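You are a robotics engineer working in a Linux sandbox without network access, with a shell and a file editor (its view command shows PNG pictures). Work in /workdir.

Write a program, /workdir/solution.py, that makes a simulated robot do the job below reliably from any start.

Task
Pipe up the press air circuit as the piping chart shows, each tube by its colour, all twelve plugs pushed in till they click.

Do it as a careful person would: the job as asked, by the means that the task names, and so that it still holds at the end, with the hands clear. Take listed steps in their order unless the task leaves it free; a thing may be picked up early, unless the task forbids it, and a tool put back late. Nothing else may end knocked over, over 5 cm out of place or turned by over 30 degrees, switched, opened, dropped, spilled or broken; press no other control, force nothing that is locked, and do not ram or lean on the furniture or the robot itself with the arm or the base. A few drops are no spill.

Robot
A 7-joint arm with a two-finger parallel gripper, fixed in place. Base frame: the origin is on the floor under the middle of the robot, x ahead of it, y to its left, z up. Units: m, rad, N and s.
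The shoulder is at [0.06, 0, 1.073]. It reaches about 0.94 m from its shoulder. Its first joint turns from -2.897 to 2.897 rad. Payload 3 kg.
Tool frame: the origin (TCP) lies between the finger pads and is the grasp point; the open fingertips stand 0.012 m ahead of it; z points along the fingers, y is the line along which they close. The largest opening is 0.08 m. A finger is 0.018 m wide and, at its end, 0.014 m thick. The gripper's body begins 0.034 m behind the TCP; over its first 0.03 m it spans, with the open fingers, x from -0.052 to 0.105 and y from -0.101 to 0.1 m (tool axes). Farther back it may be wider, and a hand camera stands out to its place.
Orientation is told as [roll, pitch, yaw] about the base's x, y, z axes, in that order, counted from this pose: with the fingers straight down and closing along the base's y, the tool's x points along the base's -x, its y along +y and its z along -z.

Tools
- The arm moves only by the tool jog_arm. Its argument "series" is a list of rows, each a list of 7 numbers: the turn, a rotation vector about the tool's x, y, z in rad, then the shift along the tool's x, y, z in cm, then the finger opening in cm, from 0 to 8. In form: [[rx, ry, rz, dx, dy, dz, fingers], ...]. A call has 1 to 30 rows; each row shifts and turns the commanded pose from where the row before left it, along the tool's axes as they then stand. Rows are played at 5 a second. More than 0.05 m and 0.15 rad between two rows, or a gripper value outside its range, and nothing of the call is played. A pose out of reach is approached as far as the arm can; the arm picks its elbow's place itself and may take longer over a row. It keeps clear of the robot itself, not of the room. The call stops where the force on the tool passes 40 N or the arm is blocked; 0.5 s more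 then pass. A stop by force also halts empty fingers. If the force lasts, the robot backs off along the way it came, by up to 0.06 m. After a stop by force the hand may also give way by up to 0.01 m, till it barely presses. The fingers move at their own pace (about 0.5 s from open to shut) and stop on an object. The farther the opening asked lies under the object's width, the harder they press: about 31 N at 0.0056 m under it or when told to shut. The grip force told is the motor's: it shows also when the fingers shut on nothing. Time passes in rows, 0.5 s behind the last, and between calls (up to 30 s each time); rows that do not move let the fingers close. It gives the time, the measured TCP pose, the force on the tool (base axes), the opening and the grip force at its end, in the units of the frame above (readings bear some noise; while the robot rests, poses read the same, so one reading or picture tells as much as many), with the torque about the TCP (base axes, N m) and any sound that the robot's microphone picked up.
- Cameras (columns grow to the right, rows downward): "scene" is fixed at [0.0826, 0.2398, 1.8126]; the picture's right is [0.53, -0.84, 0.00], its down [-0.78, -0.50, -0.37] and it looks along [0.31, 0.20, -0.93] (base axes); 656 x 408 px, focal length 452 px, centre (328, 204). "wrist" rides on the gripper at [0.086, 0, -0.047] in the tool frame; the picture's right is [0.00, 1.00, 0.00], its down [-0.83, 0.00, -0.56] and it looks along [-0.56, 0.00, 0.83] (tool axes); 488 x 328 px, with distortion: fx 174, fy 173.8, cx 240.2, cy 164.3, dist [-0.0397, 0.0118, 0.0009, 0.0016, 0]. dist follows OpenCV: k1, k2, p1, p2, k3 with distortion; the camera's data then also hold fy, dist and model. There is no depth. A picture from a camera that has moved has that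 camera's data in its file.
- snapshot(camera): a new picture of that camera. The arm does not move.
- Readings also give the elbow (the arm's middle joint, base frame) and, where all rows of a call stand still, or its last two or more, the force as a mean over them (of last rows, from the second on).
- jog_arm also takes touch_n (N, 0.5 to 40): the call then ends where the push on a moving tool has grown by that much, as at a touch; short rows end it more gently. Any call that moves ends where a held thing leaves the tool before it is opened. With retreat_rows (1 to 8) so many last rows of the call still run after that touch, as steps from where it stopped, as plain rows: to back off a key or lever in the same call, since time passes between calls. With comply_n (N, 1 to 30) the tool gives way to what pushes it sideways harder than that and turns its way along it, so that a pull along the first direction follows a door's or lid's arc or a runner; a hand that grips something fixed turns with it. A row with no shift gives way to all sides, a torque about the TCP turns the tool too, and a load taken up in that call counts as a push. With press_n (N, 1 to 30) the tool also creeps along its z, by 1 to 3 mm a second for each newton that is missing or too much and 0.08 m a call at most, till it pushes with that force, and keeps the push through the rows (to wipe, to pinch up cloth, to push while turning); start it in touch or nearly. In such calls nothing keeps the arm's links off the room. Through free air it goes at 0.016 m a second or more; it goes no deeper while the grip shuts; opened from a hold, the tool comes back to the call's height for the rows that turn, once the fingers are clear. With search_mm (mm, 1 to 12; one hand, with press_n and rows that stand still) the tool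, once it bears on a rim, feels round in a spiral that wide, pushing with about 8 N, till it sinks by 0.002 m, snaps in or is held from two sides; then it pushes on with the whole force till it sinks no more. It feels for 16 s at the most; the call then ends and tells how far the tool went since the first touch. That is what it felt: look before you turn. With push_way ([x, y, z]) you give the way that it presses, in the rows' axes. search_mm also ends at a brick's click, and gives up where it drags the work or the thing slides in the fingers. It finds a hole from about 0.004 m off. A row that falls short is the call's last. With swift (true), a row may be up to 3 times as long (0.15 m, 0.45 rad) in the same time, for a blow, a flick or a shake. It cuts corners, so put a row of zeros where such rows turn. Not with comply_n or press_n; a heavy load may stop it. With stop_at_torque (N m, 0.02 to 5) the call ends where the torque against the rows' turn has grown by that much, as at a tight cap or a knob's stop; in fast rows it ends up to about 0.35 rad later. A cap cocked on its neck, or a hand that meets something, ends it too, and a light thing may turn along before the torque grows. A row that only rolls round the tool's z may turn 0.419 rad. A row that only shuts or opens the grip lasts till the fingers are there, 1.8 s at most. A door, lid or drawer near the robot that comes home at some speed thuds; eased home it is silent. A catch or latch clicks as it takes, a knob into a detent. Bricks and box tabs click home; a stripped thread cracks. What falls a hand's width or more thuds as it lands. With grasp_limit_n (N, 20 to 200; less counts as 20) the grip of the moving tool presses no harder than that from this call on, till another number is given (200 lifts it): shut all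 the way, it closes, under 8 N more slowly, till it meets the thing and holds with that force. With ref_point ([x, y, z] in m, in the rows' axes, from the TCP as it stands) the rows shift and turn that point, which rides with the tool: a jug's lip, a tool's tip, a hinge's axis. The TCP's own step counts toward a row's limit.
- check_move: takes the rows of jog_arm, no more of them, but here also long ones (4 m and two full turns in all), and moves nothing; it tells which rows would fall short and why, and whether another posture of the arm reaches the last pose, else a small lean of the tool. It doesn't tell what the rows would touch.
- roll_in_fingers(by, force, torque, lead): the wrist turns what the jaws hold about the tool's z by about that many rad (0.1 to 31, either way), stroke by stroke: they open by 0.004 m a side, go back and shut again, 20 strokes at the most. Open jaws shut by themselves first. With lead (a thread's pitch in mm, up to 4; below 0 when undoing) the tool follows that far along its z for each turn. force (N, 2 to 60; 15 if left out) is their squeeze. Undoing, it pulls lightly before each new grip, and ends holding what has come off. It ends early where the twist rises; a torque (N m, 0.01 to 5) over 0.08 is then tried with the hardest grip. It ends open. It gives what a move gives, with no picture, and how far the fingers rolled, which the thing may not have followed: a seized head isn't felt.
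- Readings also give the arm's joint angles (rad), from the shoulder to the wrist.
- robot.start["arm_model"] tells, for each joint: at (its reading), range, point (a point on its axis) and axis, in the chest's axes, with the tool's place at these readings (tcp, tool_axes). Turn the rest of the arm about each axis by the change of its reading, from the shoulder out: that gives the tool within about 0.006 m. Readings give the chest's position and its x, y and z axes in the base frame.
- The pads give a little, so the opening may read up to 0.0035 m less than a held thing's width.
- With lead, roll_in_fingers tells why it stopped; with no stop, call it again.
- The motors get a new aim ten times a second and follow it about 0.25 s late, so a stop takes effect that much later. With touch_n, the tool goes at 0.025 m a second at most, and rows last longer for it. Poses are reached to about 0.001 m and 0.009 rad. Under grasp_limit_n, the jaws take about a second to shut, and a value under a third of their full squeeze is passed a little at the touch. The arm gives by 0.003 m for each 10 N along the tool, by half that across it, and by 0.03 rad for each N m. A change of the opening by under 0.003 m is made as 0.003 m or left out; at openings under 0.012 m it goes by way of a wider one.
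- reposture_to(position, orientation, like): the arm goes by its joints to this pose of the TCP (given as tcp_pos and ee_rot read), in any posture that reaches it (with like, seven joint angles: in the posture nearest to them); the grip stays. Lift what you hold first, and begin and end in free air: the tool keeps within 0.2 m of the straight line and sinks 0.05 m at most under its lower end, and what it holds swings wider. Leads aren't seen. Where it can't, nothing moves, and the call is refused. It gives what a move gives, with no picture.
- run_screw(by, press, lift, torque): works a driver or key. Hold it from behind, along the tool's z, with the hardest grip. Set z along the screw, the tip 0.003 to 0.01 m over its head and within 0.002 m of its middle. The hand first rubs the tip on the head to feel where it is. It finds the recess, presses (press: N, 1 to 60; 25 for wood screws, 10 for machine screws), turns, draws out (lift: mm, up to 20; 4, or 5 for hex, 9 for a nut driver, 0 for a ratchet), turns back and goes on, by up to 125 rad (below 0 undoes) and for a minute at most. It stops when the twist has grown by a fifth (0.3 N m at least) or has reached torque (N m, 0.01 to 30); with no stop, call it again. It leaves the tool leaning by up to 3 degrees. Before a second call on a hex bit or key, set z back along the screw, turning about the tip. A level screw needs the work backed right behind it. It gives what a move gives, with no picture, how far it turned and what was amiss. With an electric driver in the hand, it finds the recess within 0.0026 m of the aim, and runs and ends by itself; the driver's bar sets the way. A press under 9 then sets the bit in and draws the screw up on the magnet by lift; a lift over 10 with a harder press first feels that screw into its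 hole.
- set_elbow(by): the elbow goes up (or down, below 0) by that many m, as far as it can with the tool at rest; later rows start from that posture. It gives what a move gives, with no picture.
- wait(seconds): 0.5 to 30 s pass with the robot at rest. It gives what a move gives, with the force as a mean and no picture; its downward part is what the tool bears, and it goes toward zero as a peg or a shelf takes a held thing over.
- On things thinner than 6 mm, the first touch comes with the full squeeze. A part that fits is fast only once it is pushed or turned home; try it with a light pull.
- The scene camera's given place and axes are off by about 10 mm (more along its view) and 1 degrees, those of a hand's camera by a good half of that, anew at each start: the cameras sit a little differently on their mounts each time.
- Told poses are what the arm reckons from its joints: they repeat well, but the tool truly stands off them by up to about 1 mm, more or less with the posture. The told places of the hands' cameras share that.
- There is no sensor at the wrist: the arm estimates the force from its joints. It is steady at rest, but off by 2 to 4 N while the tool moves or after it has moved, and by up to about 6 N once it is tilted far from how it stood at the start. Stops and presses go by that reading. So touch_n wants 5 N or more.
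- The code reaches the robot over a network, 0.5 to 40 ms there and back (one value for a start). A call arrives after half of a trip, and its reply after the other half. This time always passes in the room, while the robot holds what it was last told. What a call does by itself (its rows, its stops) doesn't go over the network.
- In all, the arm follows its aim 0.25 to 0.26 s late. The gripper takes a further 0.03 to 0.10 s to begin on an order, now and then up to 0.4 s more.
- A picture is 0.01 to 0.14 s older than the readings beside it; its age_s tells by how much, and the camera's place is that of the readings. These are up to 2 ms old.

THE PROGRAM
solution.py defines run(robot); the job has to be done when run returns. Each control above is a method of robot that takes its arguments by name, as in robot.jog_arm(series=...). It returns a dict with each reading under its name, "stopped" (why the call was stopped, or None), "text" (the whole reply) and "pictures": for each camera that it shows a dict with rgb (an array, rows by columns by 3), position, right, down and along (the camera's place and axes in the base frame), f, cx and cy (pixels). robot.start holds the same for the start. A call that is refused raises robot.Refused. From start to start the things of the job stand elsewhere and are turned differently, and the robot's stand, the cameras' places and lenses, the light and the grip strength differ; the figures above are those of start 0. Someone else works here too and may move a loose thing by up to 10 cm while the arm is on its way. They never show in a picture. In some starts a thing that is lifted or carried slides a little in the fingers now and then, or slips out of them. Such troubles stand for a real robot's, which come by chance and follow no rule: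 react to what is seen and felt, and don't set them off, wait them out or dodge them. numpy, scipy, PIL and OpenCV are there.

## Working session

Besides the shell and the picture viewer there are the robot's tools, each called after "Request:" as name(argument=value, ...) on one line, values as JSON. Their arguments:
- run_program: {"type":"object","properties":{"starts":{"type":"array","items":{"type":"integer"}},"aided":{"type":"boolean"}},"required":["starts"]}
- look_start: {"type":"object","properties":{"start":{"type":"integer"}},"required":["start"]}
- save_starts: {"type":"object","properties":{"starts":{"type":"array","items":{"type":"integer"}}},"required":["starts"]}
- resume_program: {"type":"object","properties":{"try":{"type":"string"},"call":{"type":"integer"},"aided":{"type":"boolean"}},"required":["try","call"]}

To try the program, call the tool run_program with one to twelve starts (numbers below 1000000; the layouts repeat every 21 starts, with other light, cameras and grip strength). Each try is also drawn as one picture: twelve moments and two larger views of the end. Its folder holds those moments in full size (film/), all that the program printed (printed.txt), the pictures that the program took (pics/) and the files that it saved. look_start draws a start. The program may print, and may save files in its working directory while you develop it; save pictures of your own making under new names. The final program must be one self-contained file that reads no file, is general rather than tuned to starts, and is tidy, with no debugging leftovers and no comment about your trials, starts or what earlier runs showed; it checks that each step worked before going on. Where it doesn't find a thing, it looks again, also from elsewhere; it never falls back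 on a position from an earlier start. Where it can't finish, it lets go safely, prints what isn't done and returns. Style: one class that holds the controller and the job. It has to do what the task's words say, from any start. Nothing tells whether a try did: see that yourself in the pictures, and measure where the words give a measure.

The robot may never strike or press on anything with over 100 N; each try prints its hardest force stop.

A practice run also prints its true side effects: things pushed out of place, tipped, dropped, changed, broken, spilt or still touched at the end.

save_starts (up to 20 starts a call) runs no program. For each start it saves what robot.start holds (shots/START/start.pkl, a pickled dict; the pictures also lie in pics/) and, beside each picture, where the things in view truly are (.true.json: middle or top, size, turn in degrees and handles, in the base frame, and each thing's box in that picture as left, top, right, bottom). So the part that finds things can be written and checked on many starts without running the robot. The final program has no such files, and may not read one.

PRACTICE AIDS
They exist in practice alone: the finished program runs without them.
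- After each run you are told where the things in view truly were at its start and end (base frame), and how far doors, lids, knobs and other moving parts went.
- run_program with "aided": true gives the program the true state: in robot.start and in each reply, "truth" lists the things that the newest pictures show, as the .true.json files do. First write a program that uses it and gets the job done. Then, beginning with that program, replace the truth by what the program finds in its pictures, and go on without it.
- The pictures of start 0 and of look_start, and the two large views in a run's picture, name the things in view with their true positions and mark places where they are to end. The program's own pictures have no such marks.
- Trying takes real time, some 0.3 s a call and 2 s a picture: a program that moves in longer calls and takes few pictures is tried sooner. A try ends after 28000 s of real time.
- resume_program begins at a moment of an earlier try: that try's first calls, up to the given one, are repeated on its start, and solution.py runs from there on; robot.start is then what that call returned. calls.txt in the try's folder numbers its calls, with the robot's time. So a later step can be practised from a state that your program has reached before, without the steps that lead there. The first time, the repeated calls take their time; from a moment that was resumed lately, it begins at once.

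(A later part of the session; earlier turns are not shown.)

```bash
cd /workdir && sed -n 800,1200p main.py; cat mk.sh; cat dev/e2.py
```

```text
                or self.take(*loose)
                or any(self.shift(colour, 3) for colour in loose)
                or any(self.take(colour) or self.shift(colour, 6) for colour in tails)
                or any(self.rake(colour) or self.shift(colour, 6) for colour in loose))

    # -- making room

    def rake(self, colour):
        """Draw one end of a loose tube away from the blocks with the shut fingers."""
        tube, room, options = self.tubes[colour], self.room_from(colour), []
        if len(self.open_ports(colour)) < 2 or not len(tube.lying):
            return False
        ends = tube.lying[[tube.lying[:, 1].argmin(), tube.lying[:, 1].argmax()]]
        everything = np.vstack([tube.lying, self.others(colour, "lying")])
        for spot, _ in self.tube_spots(colour):
            end = ends[np.linalg.norm(ends - spot[:2], axis=1).argmin()]
            inward = np.linalg.norm(end - spot[:2])
            beside = tube.lying[np.abs(tube.lying[:, 1] - spot[1]) < 0.016]
            start = hand_pose([beside[:, 0].max() + 0.011, spot[1], tip_depth(WORK_TILT) + 0.0012], 0.0, WORK_TILT)
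            if inward < 0.03 or not clears_blocks(start) or points_in_box(everything, start, 0.0, (-0.007, 0.013), 0.016) > 8:
                continue
            pull = 0.012 + max(0.03, (end[0] + 0.15) * (1 - 3.0 * inward))
            crossed = points_in_box(self.others(colour, "hanging"), start, 0.0, (-pull - 0.02, 0.015), 0.03) > 8
            cost = 15 * abs(inward - 0.07) - 25 * room([-0.15, end[1]])[0] + 4 * crossed + 3 * self.failures_at(spot)
            options.append((cost, spot, start, pull))
        if not options:
            return False
        _, spot, start, pull = min(options, key=lambda option: option[0])
        if self.failures_at(spot) >= 2:
            return False
        print(f"drawing the {colour} tube away from the blocks")
        self.failed_spots.append(spot)
        self.opening = 0.0
        self.travel(at_height(start, 0.035))
        if self.lower(start)[2] > start[2] + 0.0025:
            raise Setback("the fingers did not get down behind the tube")
        self.play([shifted(start, [-pull, 0, 0])], step=0.005, touch_n=15)
        self.move(shifted(self.pose(), [0.008, 0, 0]), at_height(self.pose(), TRAVEL_Z))
        return True

    def tail_places(self, colour, spot, grasp):
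        """Costs and hand poses that swing a half-connected tube, held at a spot, to where its plug is free."""
        port = next(port for port in self.ports_of(colour) if port in self.seated)
        length = np.linalg.norm((spot - tail_point(port, 0.0, 0.0)[0])[:2])
        for cost, slant in self.tail_slants(colour, port):
            place, heading = tail_point(port, slant, length)
            goal = hand_pose(place + grasp[2] * UP, unwrap(2 * heading, 2 * grasp[3] - np.pi) / 2, grasp[4])
            yield cost + 1.5 * (np.linalg.norm((place - spot)[:2]) < 0.08 * length), goal

    def loose_places(self, colour, spot, grasp):
        """Costs and hand poses that put a loose tube, held at a spot, down along the row with room at its ends."""
        room, points = self.room_from(colour), self.tubes[colour].points[::15]
        along = np.linalg.eigh(np.cov(points[:, :2].T))[1][:, 1]
        ends = points[[np.argmin(points[:, :2] @ along), np.argmax(points[:, :2] @ along)]]
        parallel = unwrap(2 * (np.pi / 2 - np.arctan2(along[1], along[0])), -np.pi) / 2
        for turn in parallel + np.array([-0.2, 0.0, 0.2]):
            shape, tips = ((p - spot) @ turn_z(turn).T for p in (points, ends))
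            for place in level_grid((self.edge + 0.07, -0.14), (-0.36, 0.37), 0.0, 0.02).reshape(-1, 3):
                laid = tips + place
                if laid[:, 0].min() > self.edge + 0.06 and laid[:, 0].max() < -0.14 and np.abs(laid[:, 1]).max() < 0.44:
                    cost = -room(laid).sum() - room(shape + place).mean() + 0.03 * np.linalg.norm(place - spot)
                    yield cost, hand_pose(place + grasp[2] * UP, grasp[3] + turn, grasp[4])

    def shift(self, colour, tries):
        """Take a tube wherever the fingers fit round it and lay it where its plugs are free."""
        tube, anchored, options = self.tubes[colour], len(self.open_ports(colour)) == 1, []
        if self.relaid.count((colour, anchored)) >= tries:
            return False
        for spot, heading in self.tube_spots(colour):
            if anchored:
                awry = abs(np.linalg.norm(spot - tube.points[0]) - 0.2)
            else:
                awry = np.linalg.norm(spot - tube.points.mean(0))
            for way in (heading, heading + np.pi):
                grasp = at_height(hand_pose(spot, self.wrist_heading(spot, way), 0.0), max(tip_depth(0.0) + 0.0006, spot[2] - 0.004))
                cost = self.grasp_cost(colour, spot, grasp)
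                if cost is not None and self.failures_at(spot) < 2:
                    middling = abs(grasp[3] - self.bearing(spot) - WRIST_TURN.mean())
                    options.append((cost + 20 * awry + 0.2 * middling, spot, grasp))
        for _, spot, grasp in sorted(options, key=lambda option: option[0])[:8]:
            places = (self.tail_places if anchored else self.loose_places)(colour, spot, grasp)
            goal = next((pose for _, pose in sorted(places, key=lambda place: place[0])
                         if self.reaches(pose) and clears_blocks(pose)), None)
            if goal is None:
                continue
            print(f"laying the {colour} tube where its plugs are free")
            self.relaid.append((colour, anchored))
            self.failed_spots.append(spot)
            self.opening = JAW
            self.travel(shifted(grasp, 0.022 * UP))
            self.lower(grasp)
            if self.set_fingers(0.0) < 0.002:
                raise Setback(f"the fingers missed the {colour} tube")
            lift = 0.07 if anchored else 0.13 + np.linalg.norm(spot - tube.points.mean(0))
            self.move(at_height(grasp, lift), at_height(goal, lift), shifted(goal, 0.022 * UP), step=0.03)
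            self.lower(shifted(goal, 0.002 * UP))
            self.let_go()
            return True
        return False

    # -- one plug

    def measure(self, colour, plug):
        """Look closely at a plug from two sides; returns its pose, and checks the room for the fingers."""
        grasp, point = self.plug_grasp(colour, plug), grip_point(plug)
        grid = level_grid(point[0] + np.array([-0.07, 0.07]), point[1] + np.array([-0.07, 0.07]), PLUG_RADIUS, 0.0004)
        outward = sideways(plug.heading) * (-1 if sideways(plug.heading)[0] > 0 else 1)
        outlines, strangers = [], []
        for aside in (0.06, -0.04):
            station = hand_pose(point + aside * outward + 0.035 * direction(plug.heading), grasp[3], 0.05)
            station[2] = 0.07
            while not clears_blocks(station):
                station[2] += 0.01
            if not self.reaches(station):
                station = at_height(shifted(grasp, aside * outward), station[2] + 0.02)
            self.move(station, station) if outlines else self.travel(station)
            view = self.look()
            masks = tube_masks(view, grid, self.edge)
            body = ndimage.binary_fill_holes(drop_specks(ndimage.binary_closing(masks[colour], iterations=2), 300))
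            outlines.append((view.place, sharp_edges(view, grid, body)))
            strangers.append(np.any([drop_specks(masks[name], 150) for name in COLOURS if name != colour], 0))
            if len(outlines) == 1:
                seen = find_plugs(body, masks["brass"], grid)
                seen = [p for p in seen if np.cos(p.heading - plug.heading) > 0.9 and np.linalg.norm(p.front - plug.front) < 0.025]
        fitted = fit_plug(seen[0], outlines) if seen else None
        if fitted is None or fitted.cover < 120:
            raise Setback(f"the {colour} plug is not where it was seen")
        in_the_way = grid[strangers[0] & strangers[1]][:, :2]
        if points_in_box(in_the_way, grip_point(fitted), fitted.heading, (-0.009, 0.009), JAW / 2 + FINGER_THICK - 0.002) > 60:
            raise Setback(f"another tube is in the way at the {colour} plug")
        return fitted

    def pick(self, colour, plug):
        """Grip a plug; returns the grasp pose, and the stem's tip and the plug's tilt as the hand holds them."""
        self.opening = JAW
        plug = self.measure(colour, plug)
        grasp = self.plug_grasp(colour, plug)
        if not clears_blocks(shifted(grasp, [-0.003, 0, 0])):
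            raise Setback(f"the {colour} plug lies too near the blocks")
        self.move(at_height(grasp, self.pose()[2]), shifted(grasp, 0.018 * UP))
        if self.lower(grasp)[2] > grasp[2] + 0.0025:
            raise Setback(f"the fingers did not get down round the {colour} plug")
        if not self.holds_plug(self.set_fingers(0.0)):
            raise Setback(f"the fingers missed the {colour} plug")
        held = self.pose()
        plug.front, plug.heading = grip_point(plug), held[3]
        tip = hand_axes(held).T @ (plug.front + (GRIP_BACK + STEM) * plug_axis(plug) - held[:3]) * [1, 0, 1]
        return held, SimpleNamespace(tip=tip, tilt=held[4] - plug.pitch)

    @staticmethod
    def holds_plug(width):
        return 0.0105 < width < 0.0155

    def carry_path(self, colour, held, ready):
        """The way from the grasp to the port.

        A first plug lifts its tube clear, sets the far plug down where it has room and pays the tube out from there.
        """
        ports, over = self.open_ports(colour), at_height(ready, 0.10)
        if len(ports) == 1:
            return [at_height(held, 0.06), at_height((held + over) / 2, 0.10), over, ready]
        peeled = at_height(shifted(held, -0.08 * direction(held[3])), HANG_Z)
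        peeled[0] = -0.12 + 0.15 * min(np.cos(held[3]), 0.0)
        end = tail_point(ports[0], self.tail_slants(colour, ports[0])[0][1] + TAIL_SPRING)[0]
        heading = np.arctan2(ready[1] - end[1], ready[0] - end[0])
        laying = [hand_pose(end + length * direction(heading) + z * UP, heading, ready[4])
                  for length, z in ((0.11, HANG_Z), (0.11, 0.25), (0.21, 0.19))]
        return [at_height(held, 0.05), peeled, *laying, hand_pose(over[:3], heading, over[4]), at_height(ready, 0.08), ready]

    def connect(self, colour, plug):
        port = self.open_ports(colour)[0]
        self.failed_spots.append(grip_point(plug))
        held, hold = self.pick(colour, plug)
        square = hand_pose([0.0, PORT_Y[port], PORT_Z], 0.0, max(hold.tilt, WORK_TILT - 0.02))
        square = shifted(square, -hand_axes(square) @ hold.tip)
        path = self.carry_path(colour, held, shifted(square, [-0.014, 0, 0]))
        self.move(*path, step=0.035)
        if self.insert(port, square):
            self.seated.append(port)
            self.failed_spots.pop()
            self.note_click(port)
        else:
            print(f"the {colour} plug did not go into {PORT_NAMES[port]}; putting it back")
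            self.play([shifted(self.aim, [-0.012, 0, 0])])
            self.move(*path[::-1], at_height(held, 0.035), step=0.035)
            self.lower(shifted(held, 0.003 * UP))
        self.let_go()

    def note_click(self, port):
        print(f"{self.piping[port]} plug {'clicked into' if self.clicked else 'gave no click in'} {PORT_NAMES[port]}")
        (self.unclicked.discard if self.clicked else self.unclicked.add)(port)

    def tap(self, square, spot, face):
        """Come in at a spot, always by the same path, till the plug bears; returns its depth and true spot."""
        def at(x, y=0.0, z=0.0):
            return shifted(square, [x, spot[0] + y, spot[1] + z])

        if not self.holds_plug(self.reading["gripper_width"]):
            raise Setback("the plug slipped in the fingers")
        back = shifted(self.aim, [min(0.0, square[0] + face - 0.005 - self.aim[0]), 0, 0])
        if self.play([back, at(face - 0.009, 0.003, 0.003), at(face - 0.009, 0.003, 0.003), at(face - 0.005), at(face - 0.003)]):
            raise Setback("the hand met something in front of the port")
        self.aim[0] = self.pose()[0]
        for depth in face + np.arange(0.0032, 0.024, 0.0015):
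            stopped = self.play([at(depth)], step=0.0025)
            landed = (self.pose() - square)[:3]
            if stopped or self.clicked or depth - landed[0] > 0.002:
                break
        return landed[0], landed[1:]

    def find_hole(self, square):
        """Feel for the hole, likeliest place first; returns the face's depth and the spot, or None.

        The fingers centre the plug well, but the tube may have tipped it up between them.
        """
        cell, play = 0.00025, 0.0009
        spots = level_grid((-0.005, 0.0051), (-0.009, 0.0061), 0.0, cell)[..., :2]
        expected = np.median(self.hole_offsets + [np.array([0.0, -0.0007])] * 2, 0)
        aside, above = np.moveaxis(spots - expected, -1, 0)
        belief = (1 + (aside / 0.0012) ** 2) ** -2.5 / (1 + (above / np.where(above < 0, 0.0016, 0.0011)) ** 2)
        self.aim = self.pose()
        wanted = expected + [0.003, 0.002]
        face, landed = self.tap(square, wanted, -0.002)
        drift = landed - wanted
        for _ in range(24):
            if self.clicked:
                return face, landed
            wanted = spots[np.unravel_index(ndimage.gaussian_filter(belief, 0.6 * play / cell).argmax(), belief.shape)]
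            depth, landed = self.tap(square, wanted - drift, face)
            if depth > face + 0.0028:
                self.hole_offsets.append(landed)
                return face, landed
            drift += 0.7 * (landed - wanted)
            face = min(face, depth) + 0.3 * max(depth - face, 0.0)
            belief *= 1 - 0.95 / (1 + (np.linalg.norm(spots - landed, axis=-1) / play) ** 6)
        return None

    def push(self, line):
        """Push ever harder toward a pose, keeping to its line and circling so that the plug doesn't jam."""
        circle = 0.002 * np.array([[0, 0, -1], [0, -1, 0], [0, 0, 1], [0, 1, 0], [0, 0, -1], [0, 0, 1]])
        for _ in range(20):
            if self.clicked or self.pose()[0] > line[0] or self.push_felt() > 30:
                break
            aside = np.clip(self.aim - line + 0.7 * (line - self.pose()), -0.003, 0.003)[1:3]
            centre = np.r_[self.aim[0] + 0.0014, line[1:3] + aside, line[3:]]
            if self.play([shifted(centre, shift) for shift in circle if self.push_felt() > 18] + [centre]):
                break
        self.play([np.r_[min(self.aim[0], self.pose()[0] + 0.001), self.pose()[1:3], self.aim[3:]]])

    def behind(self, port):
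        """The pose astride the tube behind a plug; at a far port the hand leans more, to reach."""
        pose = hand_pose([-0.05, PORT_Y[port], PORT_Z], 0.0, 0.15)
        return pose if self.reaches(shifted(pose, [0.01, 0, 0])) else hand_pose(pose[:3], 0.0, WORK_TILT)

    def press_from_behind(self, port):
        """Shut the fingers on the tube and push on the sleeve's shoulder; False if no tube comes out of the port."""
        found = False
        for rise in (0.0008, 0.002, -0.0005):
            behind = shifted(self.behind(port), rise * UP)
            self.set_fingers(JAW)
            self.aim = self.pose()
            self.play([behind, behind], step=0.01)
            if self.set_fingers(0.0) > 0.002:
                found = True
                self.push(shifted(behind, [0.015, 0, 0]))
            if self.clicked:
                break
        return found

    def insert(self, port, square):
        """Bring the held plug into its port; False if it is still in the hand and outside."""
        self.clicked = False
        found = self.find_hole(square)
        if found is None:
            return False
        face, (y, z) = found
        usual = np.clip(z, -0.002, 0.0005)
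        self.push(shifted(square, [face + STEM + 0.004, y, z - usual + 0.0005]))
        if not self.clicked and not self.press_from_behind(port):
            raise Setback(f"the plug did not stay in {PORT_NAMES[port]}")
        return True

    def let_go(self):
        """Open just enough to pass between neighbouring plugs, and rise."""
        self.set_fingers(JAW)
        self.aim = self.pose()
        self.play([shifted(self.aim, [-0.002, 0, 0.02]), at_height(shifted(self.aim, [-0.006, 0, 0]), max(self.aim[2] + 0.02, TRAVEL_Z))])

    def recover(self):
        """After a setback: put down whatever is held, low over the table, and rise."""
        self.aim = self.pose()
        if self.opening == 0 and self.reading["gripper_width"] > 0.002 and self.aim[2] > 0.03:
            clear = at_height(self.aim, max(self.aim[2], 0.10))
            heading = np.clip(clear[3], *(self.bearing(clear) + WRIST_TURN + [0.8, -0.8]))
            place = hand_pose([np.clip(clear[0], self.edge + 0.08, -0.13), *clear[1:3]], heading, min(clear[4], 0.25))
            self.play([clear, place, at_height(place, 0.06)], step=0.03)
            self.lower(at_height(self.pose(), 0.022))
        self.let_go()

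    # -- the job

    def gaps_at(self, ports, x):
        view = self.look_from(hand_pose([x, PORT_Y[ports].mean(), 0.14], 0.0, 0.0))
        return {port: port_gap(view, port, self.piping[port], self.edge) for port in ports}

    def inspect(self, ports):
        """Look at the plugs in these ports and press home those that stand proud; True if all was well."""
        self.opening = 0.08
        gaps = {}
        for block in BLOCKS:
            if set(block) & set(ports):
                gaps.update(self.gaps_at([port for port in block if port in ports], -0.005))
        for port in [port for port, gap in gaps.items() if gap > SEATED_GAP]:
            gaps[port] = min(gaps[port], self.gaps_at([port], -0.02)[port])
        faults = [port for port, gap in gaps.items() if gap > SEATED_GAP or port in self.unclicked]
        for port in faults:
            present = np.isfinite(gaps[port])
            if present:
                self.clicked, self.opening = False, JAW
                self.travel(shifted(self.behind(port), 0.025 * UP))
                present = self.press_from_behind(port)
                self.note_click(port)
                self.let_go()
            if not present:
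                print(f"the {self.piping[port]} plug has come out of {PORT_NAMES[port]}")
                self.seated.remove(port)
        return not faults

    def pipe_up(self):
        inspections = 0
        for _ in range(70):
            try:
                self.mind_posture()
                if len(self.seated) < 12:
                    self.inspect(self.tail_ports())
                    self.survey()
                    if self.step():
                        continue
                if inspections == 4:
                    return
                inspections += 1
                self.failed_spots.clear()
                if self.inspect(self.seated) and len(self.seated) == 12:
                    return
            except (Setback, self.robot.Refused) as setback:
                print(f"{setback}; looking again")
                self.recover()

    def run(self):
        try:
            if not self.find_row():
                print("not done: the row of ports was not found, so no tube is connected")
            elif not self.study_chart():
                print("not done: the chart could not be read, so no tube is connected")
            else:
                self.pipe_up()
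                for port in range(12):
                    if port not in self.seated or port in self.unclicked:
                        print(f"not done: no {self.piping[port]} plug has clicked into {PORT_NAMES[port]}")
            self.travel(REST if self.piping else at_height(self.pose(), REST[2]))
        except (Setback, self.robot.Refused) as setback:
            print(f"stopped with {len(self.seated)} of 12 plugs in: {setback}")
            self.let_go()


def run(robot):
    PressPiping(robot).run()
#!/bin/bash
cd /workdir && cat main.py dev/tail.py $1 > solution.py && python -c "import ast;ast.parse(open('solution.py').read())"
# Recovery test: let go of the plug at assorted moments of the carry.
_Dev = Dev
class Dropper(_Dev):
    drops = {}
    count = 0
    def carry_path(s, colour, held, ready):
        p = super().carry_path(colour, held, ready)
        first = len(s.open_ports(colour)) == 2
        s.plan = getattr(s, 'plan', None) or {True: [1, None, 2, None, 4, None, 6, None, None, None, None, None, None], False: [None, 1, None, 3, None, None, None, None, None, None]}
        k = s.plan[first].pop(0) if s.plan[first] else None
        if k is not None:
            s.move(*p[:k + 1], step=0.035); log('DROP', colour, first, k); s.set_fingers(JAW); s.set_fingers(0.0)
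            raise Setback('TEST DROP')
        return p
Dev = Dropper
```

```bash
cd /workdir && cat dev/tail.py; ls runs | tail -8; cat runs/022_start4/printed.txt | head -80
```

```text
# ================================================================ DEV ONLY
import builtins, pickle, time, traceback, os
np.set_printoptions(suppress=True, linewidth=200, precision=2)
_LOG = open('log.txt', 'w')
_R = [None]
def log(*a):
    builtins.print(f'[{_R[0].n:4d} {_R[0].t:6.1f}]' if _R[0] else '', *a, file=_LOG, flush=True)
_SAID = []
def print(*a):
    log('SAY', *a); _SAID.append(' '.join(map(str, a)))
PAL = dict(red=(0,0,255), yellow=(0,255,255), blue=(255,80,0), green=(0,200,0), black=(0,0,0), white=(255,255,255), brass=(0,120,200))

class Spy:
    def __init__(s, robot):
        s.r = robot; s.start = robot.start; s.Refused = robot.Refused; s.n = 0; s.t = 0; s.truth = robot.start.get('truth'); s.pics = 0
    def __getattr__(s, name):
        f = getattr(s.r, name)
        def g(**k):
            o = f(**k); s.n += 1; s.t = o.get('time_s', s.t)
            if o.get('truth') is not None and name == 'snapshot': s.truth = o['truth']
            if o.get('stopped') and 'touch_n' not in k: log('STOPPED', o['stopped'])
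            if 'out of reach' in o.get('text', ''): log('SHORT', np.array(o['joint angles']), o['text'].split('out of reach')[1][:150].replace('\n', ' / '))
            if o.get('heard'): log('HEARD', o['heard'])
            return o
        return g

def P6(p): return np.r_[p[:3] * 1000, np.degrees(p[3:])].round(1)

class Dev(PressPiping):
    k = 0
    def F(s): return (turn_z(-s.yaw) @ np.array(s.reading['wrist_force'])).round(1)
    def Q(s): return np.array(s.reading['joint angles'])
    def mind_posture(s):
        n = s.robot.n; q = s.Q(); super().mind_posture()
        if s.robot.n > n: log('POSTURE', q, s.Q(), P6(s.pose()), s.reading['stopped'])
    def look(s):
        v = super().look(); v.n = s.robot.n; s.views = getattr(s, 'views', [])[-12:] + [v]; return v
    def dump(s, name, views, **more):
        pickle.dump(dict(views=[SimpleNamespace(**{**vars(v), 'rgb': v.rgb.astype(np.uint8)}) for v in views], origin=s.origin, yaw=s.yaw, mount=s.mount,
                         seated=list(s.seated), edge=s.edge, **more), open(f'{name}_{s.robot.n:04d}.pkl', 'wb'))
    def calibrate(s):
        ok = super().calibrate(); log('CAL', ok, s.origin * 1000, np.degrees(s.yaw), s.mount * 1000)
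        return ok
    def survey(s):
        pickle.dump({k: v for k, v in vars(s).items() if k in ('origin', 'yaw', 'mount', 'edge', 'piping', 'seated', 'failed_spots', 'hole_offsets', 'relaid', 'unclicked')}, open(f'state_{s.robot.n:04d}.pkl', 'wb'))
        log('SURVEY', s.Q()); super().survey()
    def map_tubes(s, views):
        s.dump('survey', views)
        super().map_tubes(views)
        rgb = None
        grid = level_grid((-0.38, 0.06), (-0.58, 0.58), 0.005, 0.001)
        vs = sorted(views, key=lambda v: v.place[1]); ys = np.array([v.place[1] for v in vs])
        idx = np.abs(grid[0, :, 1][:, None] - ys).argmin(1)
        rgb = np.zeros(grid.shape, np.uint8)
        for i, v in enumerate(vs): rgb[:, idx == i] = sample(v, grid)[0][:, idx == i, ::-1]
        im = np.full(grid.shape, 128, np.uint8)
        f = lambda q: (int((q[1] + 0.58) * 1000), int((q[0] + 0.38) * 1000))
        for c, t in s.tubes.items():
            for pts, w in ((t.hanging, 0.5), (t.lying, 1)):
                ij = np.clip(np.round((pts - [-0.38, -0.58]) * 1000).astype(int), 0, [439, 1159]); im[ij[:, 0], ij[:, 1]] = np.array(PAL[c]) * w + 128 * (1 - w)
        for c, t in s.tubes.items():
            for p in t.plugs: cv2.arrowedLine(im, f(p.front), f(p.front + 0.03 * direction(p.heading)), (255, 0, 255), 1)
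        cv2.imwrite(f'map_{s.robot.n:04d}.png', np.vstack([rgb[::-1, ::-1], im[::-1, ::-1]]))
        log('MAP', round(s.edge, 3), {c: (t.pieces, [(int(p.front[0] * 1000), int(p.front[1] * 1000), int(np.degrees(p.heading)), round(float(p.score), 2)) for p in t.plugs]) for c, t in s.tubes.items() if s.open_ports(c)})
    def measure(s, colour, plug):
        log('MEASURE', colour, plug.front * 1000, np.degrees(plug.heading).round())
        try: f = super().measure(colour, plug)
        finally: s.dump('measure', s.views[-2:], colour=colour, plug=plug)
        tr = ''
        if s.robot.truth:
            T = s.robot.truth; T = T if isinstance(T, list) else T.get('things', [])
            c = [turn_z(-s.yaw) @ (np.array(t['centre']) - s.origin) - f.front for t in T if t['name'].startswith(colour + ' plug')]
            if c:
                d = min(c, key=np.linalg.norm); tr = np.array([d @ direction(f.heading), d @ sideways(f.heading), d[2]]) * 1000
        log('FIT', f.front * 1000, np.degrees([f.heading, f.pitch]), int(f.cover), 'truth', tr)
        return f
    def move(s, *poses, step=0.045):
        try: super().move(*poses, step=step)
        except Setback:
            log('MISS', P6(poses[-1]), P6(s.pose() - poses[-1]), np.array(s.reading['joint angles']), s.reading['text'][:700].replace('\n', ' / ')); raise
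    def lower(s, goal):
        p = super().lower(goal); log('LOWER', P6(goal), P6(p - goal), s.F(), (s.reading['stopped'] or '')[:60]); return p
    def pick(s, colour, plug):
        held, hold = super().pick(colour, plug)
        log('HELD', P6(held), hold.tip * 1000, np.degrees(hold.tilt).round(1), s.reading['gripper_width'], s.reading['gripper_force'], 'Q', s.Q()); return held, hold
    def insert(s, port, square):
        log('INSERT', P6(square), P6(s.pose() - square), s.F(), s.reading['gripper_width'], 'Q', s.Q())
        if SNAP: s.dump('hand', [s.look()], pose=s.pose(), colour=s.piping[port])
        ok = super().insert(port, square); log('INSERTED', ok, s.clicked); return ok
    def push(s, line):
        s.trace = []; s.line = line
        super().push(line); log(' PUSH', s.clicked, s.reading['gripper_force'], ' '.join(s.trace)); s.trace = None
    def play(s, poses, step=0.045, **o):
        r = super().play(poses, step, **o)
        if getattr(s, 'trace', None) is not None:
            d = (s.pose() - s.line) * 1000; s.trace.append('(%.1f %.1f %.1f|%.0f)' % (d[0], d[1], d[2], s.push_felt()))
        return r
    def study_chart(s):
        ok = super().study_chart(); s.dump('chart', s.views[-1:]); log('CHART', s.piping); return ok
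    def inspect(s, ports):
        ok = super().inspect(ports)
        if len(ports) > 3 or not ok: s.dump('inspect', s.views[-5:], piping=s.piping); log('INSPECT', ok)
        return ok
    def carry_path(s, colour, held, ready):
        if len(s.open_ports(colour)) == 2: log('LAY', colour, round(ready[1], 3), np.array(s.tail_slants(colour, s.open_ports(colour)[0])[0]) * [1, 57.3])
        return super().carry_path(colour, held, ready)
    def tap(s, square, spot, face):
        d, l = super().tap(square, spot, face); log(' tap', spot * 1000, 'depth %.2f' % (d * 1000), l * 1000, np.degrees((s.pose() - square)[3:]), s.F(), s.reading['gripper_width']); return d, l

_pg = port_gap
def port_gap(view, port, colour, edge):
    g = _pg(view, port, colour, edge); log('GAP', port, colour, round(g * 1000, 1)); return g
SNAP = False
RESUME = None
def run(robot):
    spy = Spy(robot); _R[0] = spy
    job = Dev(spy)
    if RESUME:
        vars(job).update(pickle.load(open(RESUME, 'rb'))); job.find_row = job.study_chart = lambda: True; job.aim = job.pose()
    t0 = time.process_time()
    try: job.run()
    except Exception: log(traceback.format_exc()); builtins.print(traceback.format_exc()[-600:])
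    odd = [x for x in _SAID if 'clicked into' not in x]
    builtins.print(f'seated {len(job.seated)} calls {spy.n} t {spy.t:.0f} cpu {time.process_time()-t0:.0f}', '|'.join(odd)[:700])
021_start23
021_start24
021_start32
021_start39
022_start0
022_start4
022_start5
022_start8
seated 11 calls 1651 t 2216 cpu 44 drawing the red tube away from the blocks|TEST DROP; looking again|laying the blue tube where its plugs are free|TEST DROP; looking again|TEST DROP; looking again|laying the red tube where its plugs are free|TEST DROP; looking again|TEST DROP; looking again|laying the yellow tube where its plugs are free|stopped in row 4: the held thing left the tool; the commanded pose is now the measured one; looking again|yellow plug gave no click in ram valve B|TEST DROP; looking again|yellow plug gave no click in ram valve B|the yellow plug is not where it was seen; looking again|yellow plug gave no click in ram valve B|yellow plug gave no click in ram valve B|the arm did not get there; looking again|ye
```

```bash
cd /workdir && grep -n "GAP\|SAY\|DROP\|PUSH" runs/022_start4/log.txt | cut -c1-220 | sed -n 1,140p
```

```text
5:[  31   41.4] SAY drawing the red tube away from the blocks
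14:[  49   74.6] DROP blue True 1
16:[  51   77.2] SAY TEST DROP; looking again
30:[  87  132.4]  PUSH True 27.5 (-9.6 -0.0 -0.0|14) (-9.1 -0.1 -0.0|17) (-8.4 -0.1 0.1|20) (-4.8 0.1 -0.0|15) (-4.8 0.1 -0.1|9)
32:[  87  132.4] SAY blue plug clicked into manifold RAM
33:[  91  137.3] GAP 5 blue -0.5
36:[  97  144.9] SAY laying the blue tube where its plugs are free
39:[ 106  167.2] GAP 5 blue 0.0
50:[ 136  208.2]  PUSH True 28.1 (-9.2 0.2 -1.7|12) (-8.6 0.2 -1.6|13) (-8.2 0.4 -1.5|17) (-7.6 0.2 -1.4|19) (-4.9 -0.0 -1.2|14) (-5.0 -0.1 -1.4|4)
52:[ 136  208.2] SAY blue plug clicked into ram valve P
60:[ 153  239.1] DROP red True 2
62:[ 155  241.8] SAY TEST DROP; looking again
74:[ 187  291.6]  PUSH True 28.0 (-10.0 0.1 -1.4|9) (-9.3 -0.1 -1.3|12) (-8.6 -0.0 -1.1|12) (-6.8 0.1 -0.6|12) (-5.7 -0.0 -0.7|13) (-4.0 -0.0 -0.6|12) (-4.0 -0.0 -0.7|5)
76:[ 187  291.6] SAY red plug clicked into ram valve A
77:[ 191  295.9] GAP 2 red 0.0
84:[ 205  319.5] DROP red False 1
86:[ 207  322.1] SAY TEST DROP; looking again
87:[ 211  327.9] GAP 2 red 0.0
90:[ 217  335.1] SAY laying the red tube where its plugs are free
93:[ 226  357.0] GAP 2 red -0.5
104:[ 254  394.5]  PUSH True 27.8 (-7.4 -0.0 -0.3|12) (-6.0 -0.1 -0.4|11) (-4.3 -0.1 -0.6|11) (-4.3 -0.3 -0.7|4)
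106:[ 254  394.5] SAY red plug clicked into ram cylinder DOWN
114:[ 271  425.6] DROP yellow True 4
116:[ 273  428.3] SAY TEST DROP; looking again
129:[ 306  479.2]  PUSH True 28.0 (-10.8 0.0 -2.3|11) (-9.9 -0.0 -1.4|10) (-8.4 -0.0 -0.7|10) (-6.9 0.2 -0.5|11) (-4.8 -0.1 -0.5|11) (-4.8 -0.1 -0.6|5)
131:[ 306  479.2] SAY yellow plug clicked into ram valve B
132:[ 310  483.9] GAP 3 yellow 0.5
139:[ 324  510.4] DROP yellow False 3
140:[ 326  513.0] SAY TEST DROP; looking again
141:[ 330  517.5] GAP 3 yellow 1.0
144:[ 336  524.9] SAY laying the yellow tube where its plugs are free
148:[ 340  535.1] SAY stopped in row 4: the held thing left the tool; the commanded pose is now the measured one; looking again
149:[ 344  539.4] GAP 3 yellow 4.5
150:[ 346  540.7] GAP 3 yellow 5.5
151:[ 364  562.4]  PUSH False 28.1 (-15.0 0.0 -0.1|3) (-14.1 0.2 -0.1|7) (-13.4 0.4 0.4|10) (-12.9 0.2 0.2|11) (-12.4 0.3 -0.5|15) (-11.9 0.4 -0.2|15) (-10.9 0.0 0.0|18) (-10.1 0.8 0.0|22) (-9.5 0.7 0.1|22) (-8.6 0.9 -0.
152:[ 378  578.8]  PUSH False 28.1 (-7.1 -0.9 -1.2|4) (-6.7 0.2 -0.6|5) (-6.2 0.2 -0.6|8) (-5.7 0.2 -1.0|10) (-5.2 0.2 -0.9|14) (-4.4 0.2 -0.8|16) (-3.8 -0.1 -1.1|20) (-3.4 -0.3 -0.9|20) (-3.5 0.2 -1.0|26) (-3.3 0.4 -1.3
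153:[ 390  594.6]  PUSH False 27.9 (-3.4 -0.4 -0.2|4) (-3.2 -0.2 -0.4|7) (-3.0 -0.1 -0.5|9) (-2.8 0.1 -0.6|15) (-2.6 0.1 -0.6|18) (-2.7 0.3 -0.6|21) (-2.5 0.3 -0.5|27) (-2.5 0.3 -0.5|31) (-2.5 0.2 -0.8|33)
154:[ 390  594.6] SAY yellow plug gave no click in ram valve B
163:[ 407  628.0] DROP green True 6
164:[ 409  630.6] SAY TEST DROP; looking again
165:[ 413  636.6] GAP 3 yellow 11.5
166:[ 415  637.9] GAP 3 yellow -1.0
167:[ 434  661.6]  PUSH False 28.2 (-14.1 0.2 0.2|2) (-13.6 0.5 -0.6|5) (-13.1 0.4 -0.6|8) (-12.8 0.2 -0.3|11) (-11.9 0.2 -0.5|14) (-11.6 0.3 -0.8|16) (-11.0 -0.2 -0.8|17) (-10.5 0.3 -1.1|19) (-10.0 0.8 -0.7|21) (-9.0 0.
168:[ 449  678.8]  PUSH False 27.9 (-6.8 -0.3 -1.4|2) (-6.1 -0.2 -1.1|7) (-5.7 0.1 -0.8|8) (-5.0 0.2 -0.8|10) (-4.4 0.2 -0.9|13) (-3.7 0.1 -0.9|16) (-3.5 0.2 -1.0|17) (-3.4 0.2 -1.2|21) (-3.2 0.6 -1.8|27) (-2.9 0.6 -2.0|
169:[ 461  694.3]  PUSH False 28.4 (-3.2 -0.4 -1.4|2) (-3.0 -0.3 -1.3|5) (-3.0 -0.1 -1.1|12) (-2.9 -0.1 -1.1|15) (-2.8 0.2 -1.0|19) (-2.8 0.2 -1.0|26) (-2.6 0.2 -1.4|28) (-2.6 0.2 -1.4|31) (-2.5 0.3 -2.5|34)
170:[ 461  694.3] SAY yellow plug gave no click in ram valve B
175:[ 473  714.0] SAY the yellow plug is not where it was seen; looking again
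177:[ 479  726.9] GAP 3 yellow 20.0
178:[ 481  728.2] GAP 3 yellow 20.0
179:[ 499  749.8]  PUSH False 28.2 (-14.3 0.2 -0.1|5) (-13.9 0.4 0.1|6) (-13.4 0.7 0.2|8) (-12.4 0.7 -0.5|12) (-12.3 0.4 -0.5|13) (-11.7 0.4 -0.1|15) (-11.3 0.6 -0.1|17) (-10.7 0.3 0.0|19) (-9.8 0.9 -0.6|22) (-9.2 0.9 -0
180:[ 514  769.3]  PUSH False 27.4 (-7.0 -0.1 -0.3|4) (-6.4 0.1 -0.4|7) (-5.8 0.2 -0.2|10) (-5.3 0.1 -0.4|12) (-5.0 0.4 -0.6|15) (-4.9 0.2 -0.5|18) (-4.4 0.9 -0.6|21) (-4.2 0.6 -0.3|25) (-3.9 0.6 -0.2|26) (-3.8 0.4 -0.1|
181:[ 527  785.3]  PUSH False 27.9 (-3.2 -0.1 -0.2|5) (-3.0 -0.1 -0.4|9) (-2.9 0.1 -0.4|11) (-2.8 0.1 -0.5|14) (-2.9 0.4 -0.5|17) (-2.8 0.4 -0.4|23) (-2.6 0.5 -0.3|27) (-2.5 0.6 -0.3|29) (-2.5 0.6 -0.5|35) (-2.5 0.8 -0.7
182:[ 527  785.3] SAY yellow plug gave no click in ram valve B
195:[ 559  836.4]  PUSH True 28.2 (-9.6 -0.1 -0.3|9) (-9.0 -0.1 -0.2|12) (-8.4 -0.1 -0.1|14) (-8.1 -0.1 -0.1|16) (-6.2 -0.1 -0.4|15) (-4.7 -0.0 -0.4|15) (-4.8 0.1 -0.6|3)
197:[ 559  836.4] SAY green plug clicked into tray cylinder OUT
198:[ 563  842.6] GAP 3 yellow 20.0
199:[ 565  845.9] GAP 11 green 0.0
200:[ 567  849.2] GAP 3 yellow 20.0
201:[ 584  870.5]  PUSH False 28.2 (-14.1 0.1 0.0|2) (-13.4 0.2 -0.1|6) (-13.3 0.2 -0.5|10) (-12.6 0.6 -0.5|12) (-12.1 0.5 -0.5|14) (-11.7 0.4 -0.4|15) (-10.7 0.8 -0.4|19) (-10.2 0.5 -0.4|20) (-10.1 0.5 -0.5|22) (-9.3 0.
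202:[ 599  888.9]  PUSH False 27.8 (-7.4 -0.1 -0.1|5) (-7.3 0.0 -0.1|6) (-6.9 0.5 -0.5|11) (-6.7 0.4 -0.6|12) (-6.2 0.6 -0.6|16) (-6.1 0.3 -0.4|18) (-5.5 0.3 -0.4|22) (-5.2 0.2 -0.3|26) (-4.4 0.7 -0.4|26) (-3.5 -0.5 0.2|
203:[ 611  904.3]  PUSH False 27.8 (-3.1 -0.1 -0.5|5) (-3.0 0.0 -0.7|9) (-2.7 0.4 -0.6|12) (-2.7 0.4 -0.6|16) (-2.5 0.4 -0.6|22) (-2.5 0.5 -0.6|25) (-2.5 0.5 -0.7|27) (-2.5 0.5 -0.6|33) (-2.4 0.7 -1.0|36)
204:[ 611  904.3] SAY yellow plug gave no click in ram valve B
208:[ 614  910.4] SAY the arm did not get there; looking again
209:[ 618  915.5] GAP 3 yellow -0.5
210:[ 620  918.8] GAP 11 green 0.0
211:[ 648  958.5]  PUSH False 27.9 (-16.1 -0.1 -6.6|-2) (-15.6 -0.2 -6.6|2) (-15.1 0.1 -6.8|5) (-14.6 0.3 -7.1|6) (-13.7 0.3 -7.5|10) (-13.3 0.3 -7.7|12) (-12.4 0.3 -8.2|13) (-12.0 0.4 -8.8|16) (-11.6 0.3 -9.1|19) (-10.2
212:[ 665  979.9]  PUSH False 27.8 (-8.8 -1.7 -9.5|2) (-7.8 -0.8 -9.6|6) (-7.4 -0.3 -10.0|8) (-6.4 -0.3 -10.0|11) (-5.9 -0.2 -10.0|13) (-5.7 -0.2 -9.9|14) (-4.9 0.0 -10.1|18) (-4.4 0.2 -10.1|21) (-3.7 -0.1 -10.3|23) (-2.
213:[ 665  979.9] SAY yellow plug gave no click in ram valve B
225:[ 697 1025.4]  PUSH True 28.0 (-9.3 0.1 -0.6|13) (-8.8 0.1 -0.5|15) (-8.2 0.1 -0.4|18) (-5.8 -0.1 -0.4|17) (-5.5 -0.0 -0.3|19) (-5.5 -0.0 -0.5|5)
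227:[ 697 1025.4] SAY green plug clicked into tray valve A
228:[ 701 1030.9] GAP 3 yellow 0.0
229:[ 723 1058.0]  PUSH False 28.0 (-14.6 -0.2 -0.2|3) (-13.6 0.1 -0.6|5) (-12.9 -0.1 0.0|8) (-12.6 0.3 -0.3|9) (-11.7 -0.1 -0.8|12) (-11.3 0.0 -1.1|12) (-10.7 0.6 -0.7|14) (-9.5 0.5 -1.0|16) (-9.5 0.6 -0.4|17) (-8.5 0.7
230:[ 736 1072.4]  PUSH False 27.6 (-5.9 -0.6 0.3|2) (-5.4 -0.3 0.1|5) (-4.7 -0.3 0.3|8) (-4.2 -0.3 0.0|12) (-3.7 0.2 -0.4|14) (-3.5 0.2 -0.4|17) (-3.4 0.2 -0.4|20) (-3.3 0.4 -0.7|23) (-3.2 0.3 -0.6|30) (-3.2 0.2 -0.7|30
231:[ 747 1086.0]  PUSH False 28.1 (-3.2 -0.6 0.3|5) (-3.2 -0.3 0.1|9) (-3.0 -0.2 0.0|15) (-3.0 -0.2 0.0|18) (-3.0 -0.1 0.0|21) (-2.5 -0.1 -0.6|27) (-2.4 0.0 -0.6|30) (-2.4 -0.3 -0.6|30)
232:[ 747 1086.0] SAY yellow plug gave no click in ram valve B
236:[ 755 1097.0] SAY drawing the white tube away from the blocks
238:[ 761 1109.8] GAP 3 yellow 0.0
239:[ 784 1137.6]  PUSH False 28.2 (-14.1 0.0 0.1|2) (-13.7 0.3 -0.5|4) (-13.0 -0.1 -0.6|6) (-12.7 0.3 -0.8|7) (-11.9 0.0 -0.5|10) (-11.0 0.3 -1.1|12) (-10.2 0.4 -0.8|15) (-9.3 0.3 -0.3|17) (-8.9 0.3 -0.3|18) (-8.1 0.5 -
240:[ 798 1155.1]  PUSH False 27.7 (-5.9 -1.5 1.0|4) (-5.4 -0.6 0.5|6) (-4.7 -0.2 0.3|9) (-4.3 0.1 0.1|11) (-3.9 0.4 0.1|14) (-3.7 0.3 -0.1|19) (-3.5 0.4 -0.4|22) (-3.4 0.4 -0.5|25) (-3.3 0.4 -0.5|27) (-3.3 0.4 -0.5|34) 
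241:[ 809 1169.7]  PUSH False 28.0 (-3.3 -1.1 0.4|6) (-3.2 -0.6 0.4|9) (-2.8 -0.3 0.0|15) (-2.7 -0.1 -0.1|20) (-2.6 0.1 -0.2|23) (-2.6 0.1 -0.3|26) (-2.5 0.0 -0.3|32) (-2.5 -0.1 -0.4|32)
242:[ 809 1169.7] SAY yellow plug gave no click in ram valve B
255:[ 841 1215.9]  PUSH True 27.6 (-9.0 0.3 -1.5|13) (-8.4 0.3 -1.5|16) (-6.9 0.1 -1.7|14) (-5.8 0.1 -1.3|13) (-4.2 -0.0 -1.4|14) (-4.2 -0.0 -1.5|7)
257:[ 841 1215.9] SAY black plug clicked into tray cylinder IN
258:[ 845 1222.1] GAP 3 yellow 0.0
259:[ 847 1225.0] GAP 10 black -0.5
260:[ 868 1246.8]  PUSH False 28.0 (-14.9 0.4 -0.3|3) (-14.6 -0.3 0.0|5) (-13.5 0.2 -0.1|8) (-12.4 0.2 -0.6|9) (-11.7 0.3 -0.5|11) (-10.6 0.6 -0.4|12) (-10.2 0.1 -0.7|13) (-9.3 -0.2 0.2|14) (-6.9 0.7 1.2|12) (-5.4 0.0 0.
261:[ 887 1269.1]  PUSH False 27.6 (-11.2 0.1 -0.4|3) (-10.7 0.2 -0.2|4) (-9.9 -0.1 -0.5|8) (-9.0 0.4 -1.2|9) (-8.7 -0.1 -1.0|9) (-7.9 0.0 -0.1|11) (-6.9 0.0 -0.2|14) (-6.1 0.2 -0.6|16) (-5.3 0.2 -0.4|18) (-4.9 -0.1 -0.3
262:[ 901 1286.6]  PUSH False 28.3 (-5.3 -0.2 0.6|3) (-4.7 0.0 0.4|6) (-3.8 -0.1 0.2|10) (-3.5 0.0 0.0|12) (-3.3 -0.1 -0.1|15) (-3.0 0.4 -0.2|20) (-2.8 0.2 -1.0|23) (-2.8 0.2 -0.8|26) (-2.7 0.3 -0.8|28) (-2.6 0.2 -0.7|34
263:[ 901 1286.6] SAY yellow plug gave no click in ram valve B
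275:[ 932 1330.4]  PUSH True 28.4 (-9.5 -0.0 -0.5|12) (-8.6 0.4 -0.5|15) (-7.9 0.3 -0.7|18) (-5.5 -0.0 -0.5|15) (-4.4 0.1 -0.5|16) (-4.4 0.1 -0.7|4)
277:[ 932 1330.4] SAY black plug clicked into tray valve B
278:[ 936 1336.1] GAP 3 yellow 16.5
279:[ 938 1337.5] GAP 3 yellow 20.0
280:[ 960 1363.1]  PUSH False 28.2 (-13.8 -0.2 -0.7|1) (-13.2 -0.1 -0.6|4) (-13.1 0.0 -0.6|4) (-12.4 0.4 -0.7|7) (-11.6 -0.1 -0.7|9) (-10.6 0.3 -0.4|11) (-9.8 -0.1 -0.6|13) (-9.1 -0.1 -0.9|14) (-8.1 -0.3 -1.3|16) (-7.6 -
281:[ 975 1381.5]  PUSH False 27.9 (-6.5 0.2 0.2|4) (-6.0 0.5 0.0|6) (-4.6 0.1 -0.4|9) (-4.0 0.0 -0.2|9) (-3.6 0.2 -0.1|13) (-3.5 0.2 -0.1|17) (-3.4 0.2 -0.2|20) (-3.3 0.1 -0.5|21) (-3.2 0.2 -0.4|27) (-3.1 0.3 -0.5|30) (
282:[ 987 1396.9]  PUSH False 28.1 (-3.7 -0.2 1.2|4) (-3.7 0.2 0.5|7) (-3.5 0.3 0.3|12) (-3.4 0.3 0.2|15) (-2.8 0.2 0.1|20) (-2.7 0.3 -0.3|23) (-2.7 0.2 -0.3|26) (-2.6 0.2 -0.3|32) (-2.6 0.4 -0.2|31)
283:[ 987 1396.9] SAY yellow plug gave no click in ram valve B
296:[1020 1446.9]  PUSH True 28.0 (-11.0 0.3 -1.0|5) (-10.3 0.3 -0.9|7) (-9.1 0.2 -0.7|11) (-9.1 0.1 -0.6|13) (-8.4 0.2 -0.6|16) (-7.7 0.2 -0.6|19) (-5.9 0.2 -0.7|14) (-4.6 0.2 -0.8|16) (-4.5 0.3 -0.9|3)
298:[1020 1446.9] SAY white plug clicked into tray valve P
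299:[1024 1452.1] GAP 3 yellow 15.5
300:[1026 1454.4] GAP 7 white 1.0
301:[1028 1456.7] GAP 3 yellow 16.0
302:[1050 1484.2]  PUSH False 28.0 (-14.4 -0.1 -0.7|3) (-13.4 -0.3 0.2|5) (-12.9 0.1 -0.7|8) (-12.4 -0.4 0.2|8) (-11.4 0.4 -0.2|10) (-10.6 0.2 -0.2|13) (-10.0 0.2 -0.4|15) (-9.3 0.5 -0.7|16) (-8.5 0.2 -0.8|17) (-7.7 0.1 
304:[1064 1500.3]  PUSH False 28.6 (-5.9 0.4 1.1|3) (-5.4 0.4 0.7|5) (-4.5 0.9 0.7|10) (-4.0 1.0 0.4|13) (-3.6 0.6 0.5|14) (-3.3 0.4 0.2|17) (-3.1 0.4 0.2|23) (-3.0 0.6 -0.1|26) (-3.0 0.6 -0.3|29) (-4.3 1.6 0.4|10) (-4.4
305:[1081 1519.7]  PUSH False 28.0 (-11.0 0.2 -1.0|0) (-10.1 -0.1 -0.6|5) (-9.8 0.5 -0.2|7) (-8.6 0.2 -0.2|11) (-8.1 0.2 -1.3|12) (-7.6 0.4 -1.3|15) (-7.3 0.2 -1.4|15) (-6.6 -0.1 -1.7|17) (-5.8 0.2 -1.8|20) (-5.0 0.4 -2.
306:[1081 1519.7] SAY yellow plug gave no click in ram valve B
319:[1116 1567.2]  PUSH True 28.1 (-11.0 0.1 -1.0|4) (-10.5 -0.0 -0.9|6) (-10.1 -0.1 -1.0|9) (-9.4 -0.1 -1.0|12) (-8.8 0.3 -0.6|16) (-6.9 0.1 -0.8|15) (-6.1 -0.1 -0.6|14) (-4.6 0.1 -0.7|15) (-4.7 0.2 -1.0|5)
321:[1116 1567.2] SAY white plug clicked into manifold TRAY
322:[1120 1572.1] GAP 3 yellow 17.5
323:[1122 1573.5] GAP 3 yellow 17.5
324:[1140 1594.1]  PUSH False 28.3 (-14.7 0.0 -0.1|0) (-14.0 0.3 -0.3|5) (-13.1 0.4 -0.3|6) (-12.6 0.2 -0.3|8) (-12.3 0.0 -0.5|9) (-11.5 0.4 -0.5|11) (-11.0 -0.4 -0.3|14) (-10.2 0.4 -0.4|16) (-9.8 0.4 -0.3|19) (-9.0 0.6 
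326:[1156 1610.8]  PUSH False 28.0 (-6.8 -0.3 0.2|1) (-5.4 -0.1 0.0|3) (-4.4 0.2 -0.2|3) (-3.9 0.4 -0.4|5) (-3.2 -0.3 0.0|7) (-2.8 0.0 -0.2|11) (-2.6 -0.1 -0.3|14) (-2.3 -0.1 -0.3|18) (-2.1 -0.1 -0.4|21) (-1.7 -0.1 -0.2|
327:[1172 1630.0]  PUSH False 28.3 (-10.0 0.2 -1.2|1) (-9.4 -0.3 -1.3|3) (-8.9 0.2 -0.7|5) (-8.6 0.0 -0.5|7) (-7.8 -0.2 -0.8|12) (-7.1 0.2 -0.9|13) (-6.5 0.2 -1.3|15) (-5.9 0.4 -1.3|19) (-5.5 0.2 -1.2|20) (-4.7 0.6 -1.0|
328:[1172 1630.0] SAY yellow plug gave no click in ram valve B
332:[1182 1645.9] GAP 0 red 2.5
333:[1184 1647.8] GAP 2 red 0.0
334:[1184 1647.8] GAP 3 yellow 17.0
335:[1184 1647.8] GAP 4 blue 0.5
336:[1186 1650.3] GAP 5 blue 0.0
337:[1186 1650.3] GAP 6 white -0.5
338:[1188 1653.0] GAP 7 white 1.0
339:[1188 1653.0] GAP 8 green 0.5
340:[1188 1653.0] GAP 9 black 0.0
341:[1190 1655.0] GAP 10 black -0.5
342:[1190 1655.0] GAP 11 green 0.5
343:[1192 1658.1] GAP 3 yellow 16.0
344:[1211 1680.7]  PUSH False 27.5 (-14.0 -0.4 -0.4|1) (-13.3 0.0 -0.4|4) (-12.8 0.7 0.1|6) (-12.4 0.3 -0.3|7) (-11.8 0.2 -0.2|10) (-11.2 0.2 -0.4|12) (-10.3 0.3 -0.3|15) (-10.0 -0.1 -0.2|17) (-9.5 0.3 -0.5|20) (-8.5 0.5
345:[1225 1695.9]  PUSH False 27.6 (-6.1 -0.3 0.1|2) (-5.3 -0.2 -0.1|3) (-4.5 0.3 -0.4|6) (-4.0 0.8 -0.2|7) (-3.7 0.4 -0.4|10) (-3.2 0.4 -0.3|14) (-3.0 -0.1 -0.2|17) (-3.0 0.0 -0.2|20) (-2.7 0.2 -0.2|25) (-2.6 0.2 0.0|31
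346:[1238 1710.5]  PUSH False 28.4 (-4.2 -0.1 0.1|2) (-3.8 0.0 0.0|4) (-3.4 -0.1 -0.3|8) (-3.0 -0.1 -0.2|11) (-2.9 0.1 -0.3|14) (-2.8 0.1 -0.3|18) (-2.6 0.1 -0.6|25) (-2.6 0.4 -0.7|28) (-2.5 0.3 -0.6|30) (-2.5 0.3 -0.9|3
347:[1238 1710.5] SAY yellow plug gave no click in ram valve B
349:[1242 1716.3] GAP 3 yellow 15.5
350:[1244 1717.7] GAP 3 yellow 17.5
351:[1262 1739.3]  PUSH False 28.0 (-14.5 0.5 0.0|-0) (-13.7 0.0 -0.3|3) (-13.0 0.0 -0.5|7) (-12.7 0.0 -0.2|7) (-12.2 0.2 -0.1|11) (-11.2 0.3 -0.2|14) (-10.8 0.6 -0.7|16) (-10.1 0.4 -0.3|18) (-9.5 0.2 0.3|22) (-8.9 0.3 0
352:[1277 1756.4]  PUSH False 28.5 (-7.1 -0.1 0.0|2) (-6.6 -0.1 -0.4|5) (-5.9 -0.2 -0.4|8) (-5.4 0.1 -0.4|11) (-4.9 -0.2 -0.7|14) (-4.4 -0.1 -0.6|16) (-4.0 0.1 -0.4|17) (-3.5 0.2 0.0|20) (-3.2 0.3 -0.1|25) (-3.2 0.4 -0.1
353:[1289 1771.7]  PUSH False 28.2 (-3.5 -0.6 0.4|2) (-3.3 -0.2 0.3|8) (-3.0 0.1 0.1|12) (-3.0 0.2 0.0|15) (-3.0 0.2 0.0|19) (-2.8 0.1 -0.3|26) (-2.8 0.1 -0.3|29) (-2.7 0.2 -0.3|32) (-2.7 0.0 -0.3|32)
354:[1289 1771.7] SAY yellow plug gave no click in ram valve B
358:[1299 1787.4] GAP 0 red 3.0
359:[1301 1789.3] GAP 2 red 0.5
360:[1301 1789.3] GAP 3 yellow 16.5
361:[1301 1789.3] GAP 4 blue 0.5
```

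```bash
cd /workdir && ls runs/022_start4/pics | sed -n 1,5p; ls runs/022_start4/pics | wc -l; ls runs/022_start4 | head -80 | tr '\n' ' '; sed -n 325,350p runs/022_start4/calls.txt
```

```text
000_scene.json
000_scene.png
000_wrist.json
000_wrist.png
002_wrist.json
398
calls.txt chart_0025.pkl film film.png inspect_0392.pkl inspect_0463.pkl inspect_0529.pkl inspect_0613.pkl inspect_0667.pkl inspect_0749.pkl inspect_0811.pkl inspect_0903.pkl inspect_0989.pkl inspect_1083.pkl inspect_1174.pkl inspect_1240.pkl inspect_1291.pkl inspect_1356.pkl inspect_1408.pkl inspect_1474.pkl inspect_1525.pkl inspect_1593.pkl inspect_1644.pkl log.txt map_0031.png map_0041.png map_0059.png map_0097.png map_0112.png map_0144.png map_0163.png map_0197.png map_0217.png map_0232.png map_0262.png map_0281.png map_0316.png map_0336.png map_0398.png map_0469.png map_0535.png map_0673.png map_0755.png map_0817.png map_0909.png map_0995.png map_1089.png map_1180.png map_1297.png map_1414.png map_1531.png map_1650.png measure_0045.pkl measure_0063.pkl measure_0116.pkl measure_0148.pkl measure_0167.pkl measure_0201.pkl measure_0236.pkl measure_0266.pkl measure_0285.pkl measure_0320.pkl measure_0402.pkl measure_0473.pkl measure_0539.pkl measure_0677.pkl measure_0821.pkl measure_0913.pkl measure_0999.pkl measure_1093.pkl pics printed.txt solution.py state_0025.pkl state_0035.pkl state_0053.pkl state_0091.pkl state_0106.pkl state_0138.pkl state_0157.pkl 325 511.7 s jog_arm
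326 513.0 s jog_arm
327 514.3 s jog_arm
328 515.4 s jog_arm
329 517.5 s jog_arm
330 517.5 s snapshot
331 519.9 s jog_arm
332 519.9 s snapshot
333 522.4 s jog_arm
334 522.4 s snapshot
335 524.9 s jog_arm
336 524.9 s snapshot
337 529.8 s jog_arm
338 532.5 s jog_arm
339 533.8 s jog_arm
340 535.1 s jog_arm
341 536.4 s jog_arm
342 537.3 s jog_arm
343 539.4 s jog_arm
344 539.4 s snapshot
345 540.7 s jog_arm
346 540.8 s snapshot
347 542.7 s jog_arm
348 543.8 s jog_arm
349 545.1 s jog_arm
350 546.4 s jog_arm
```

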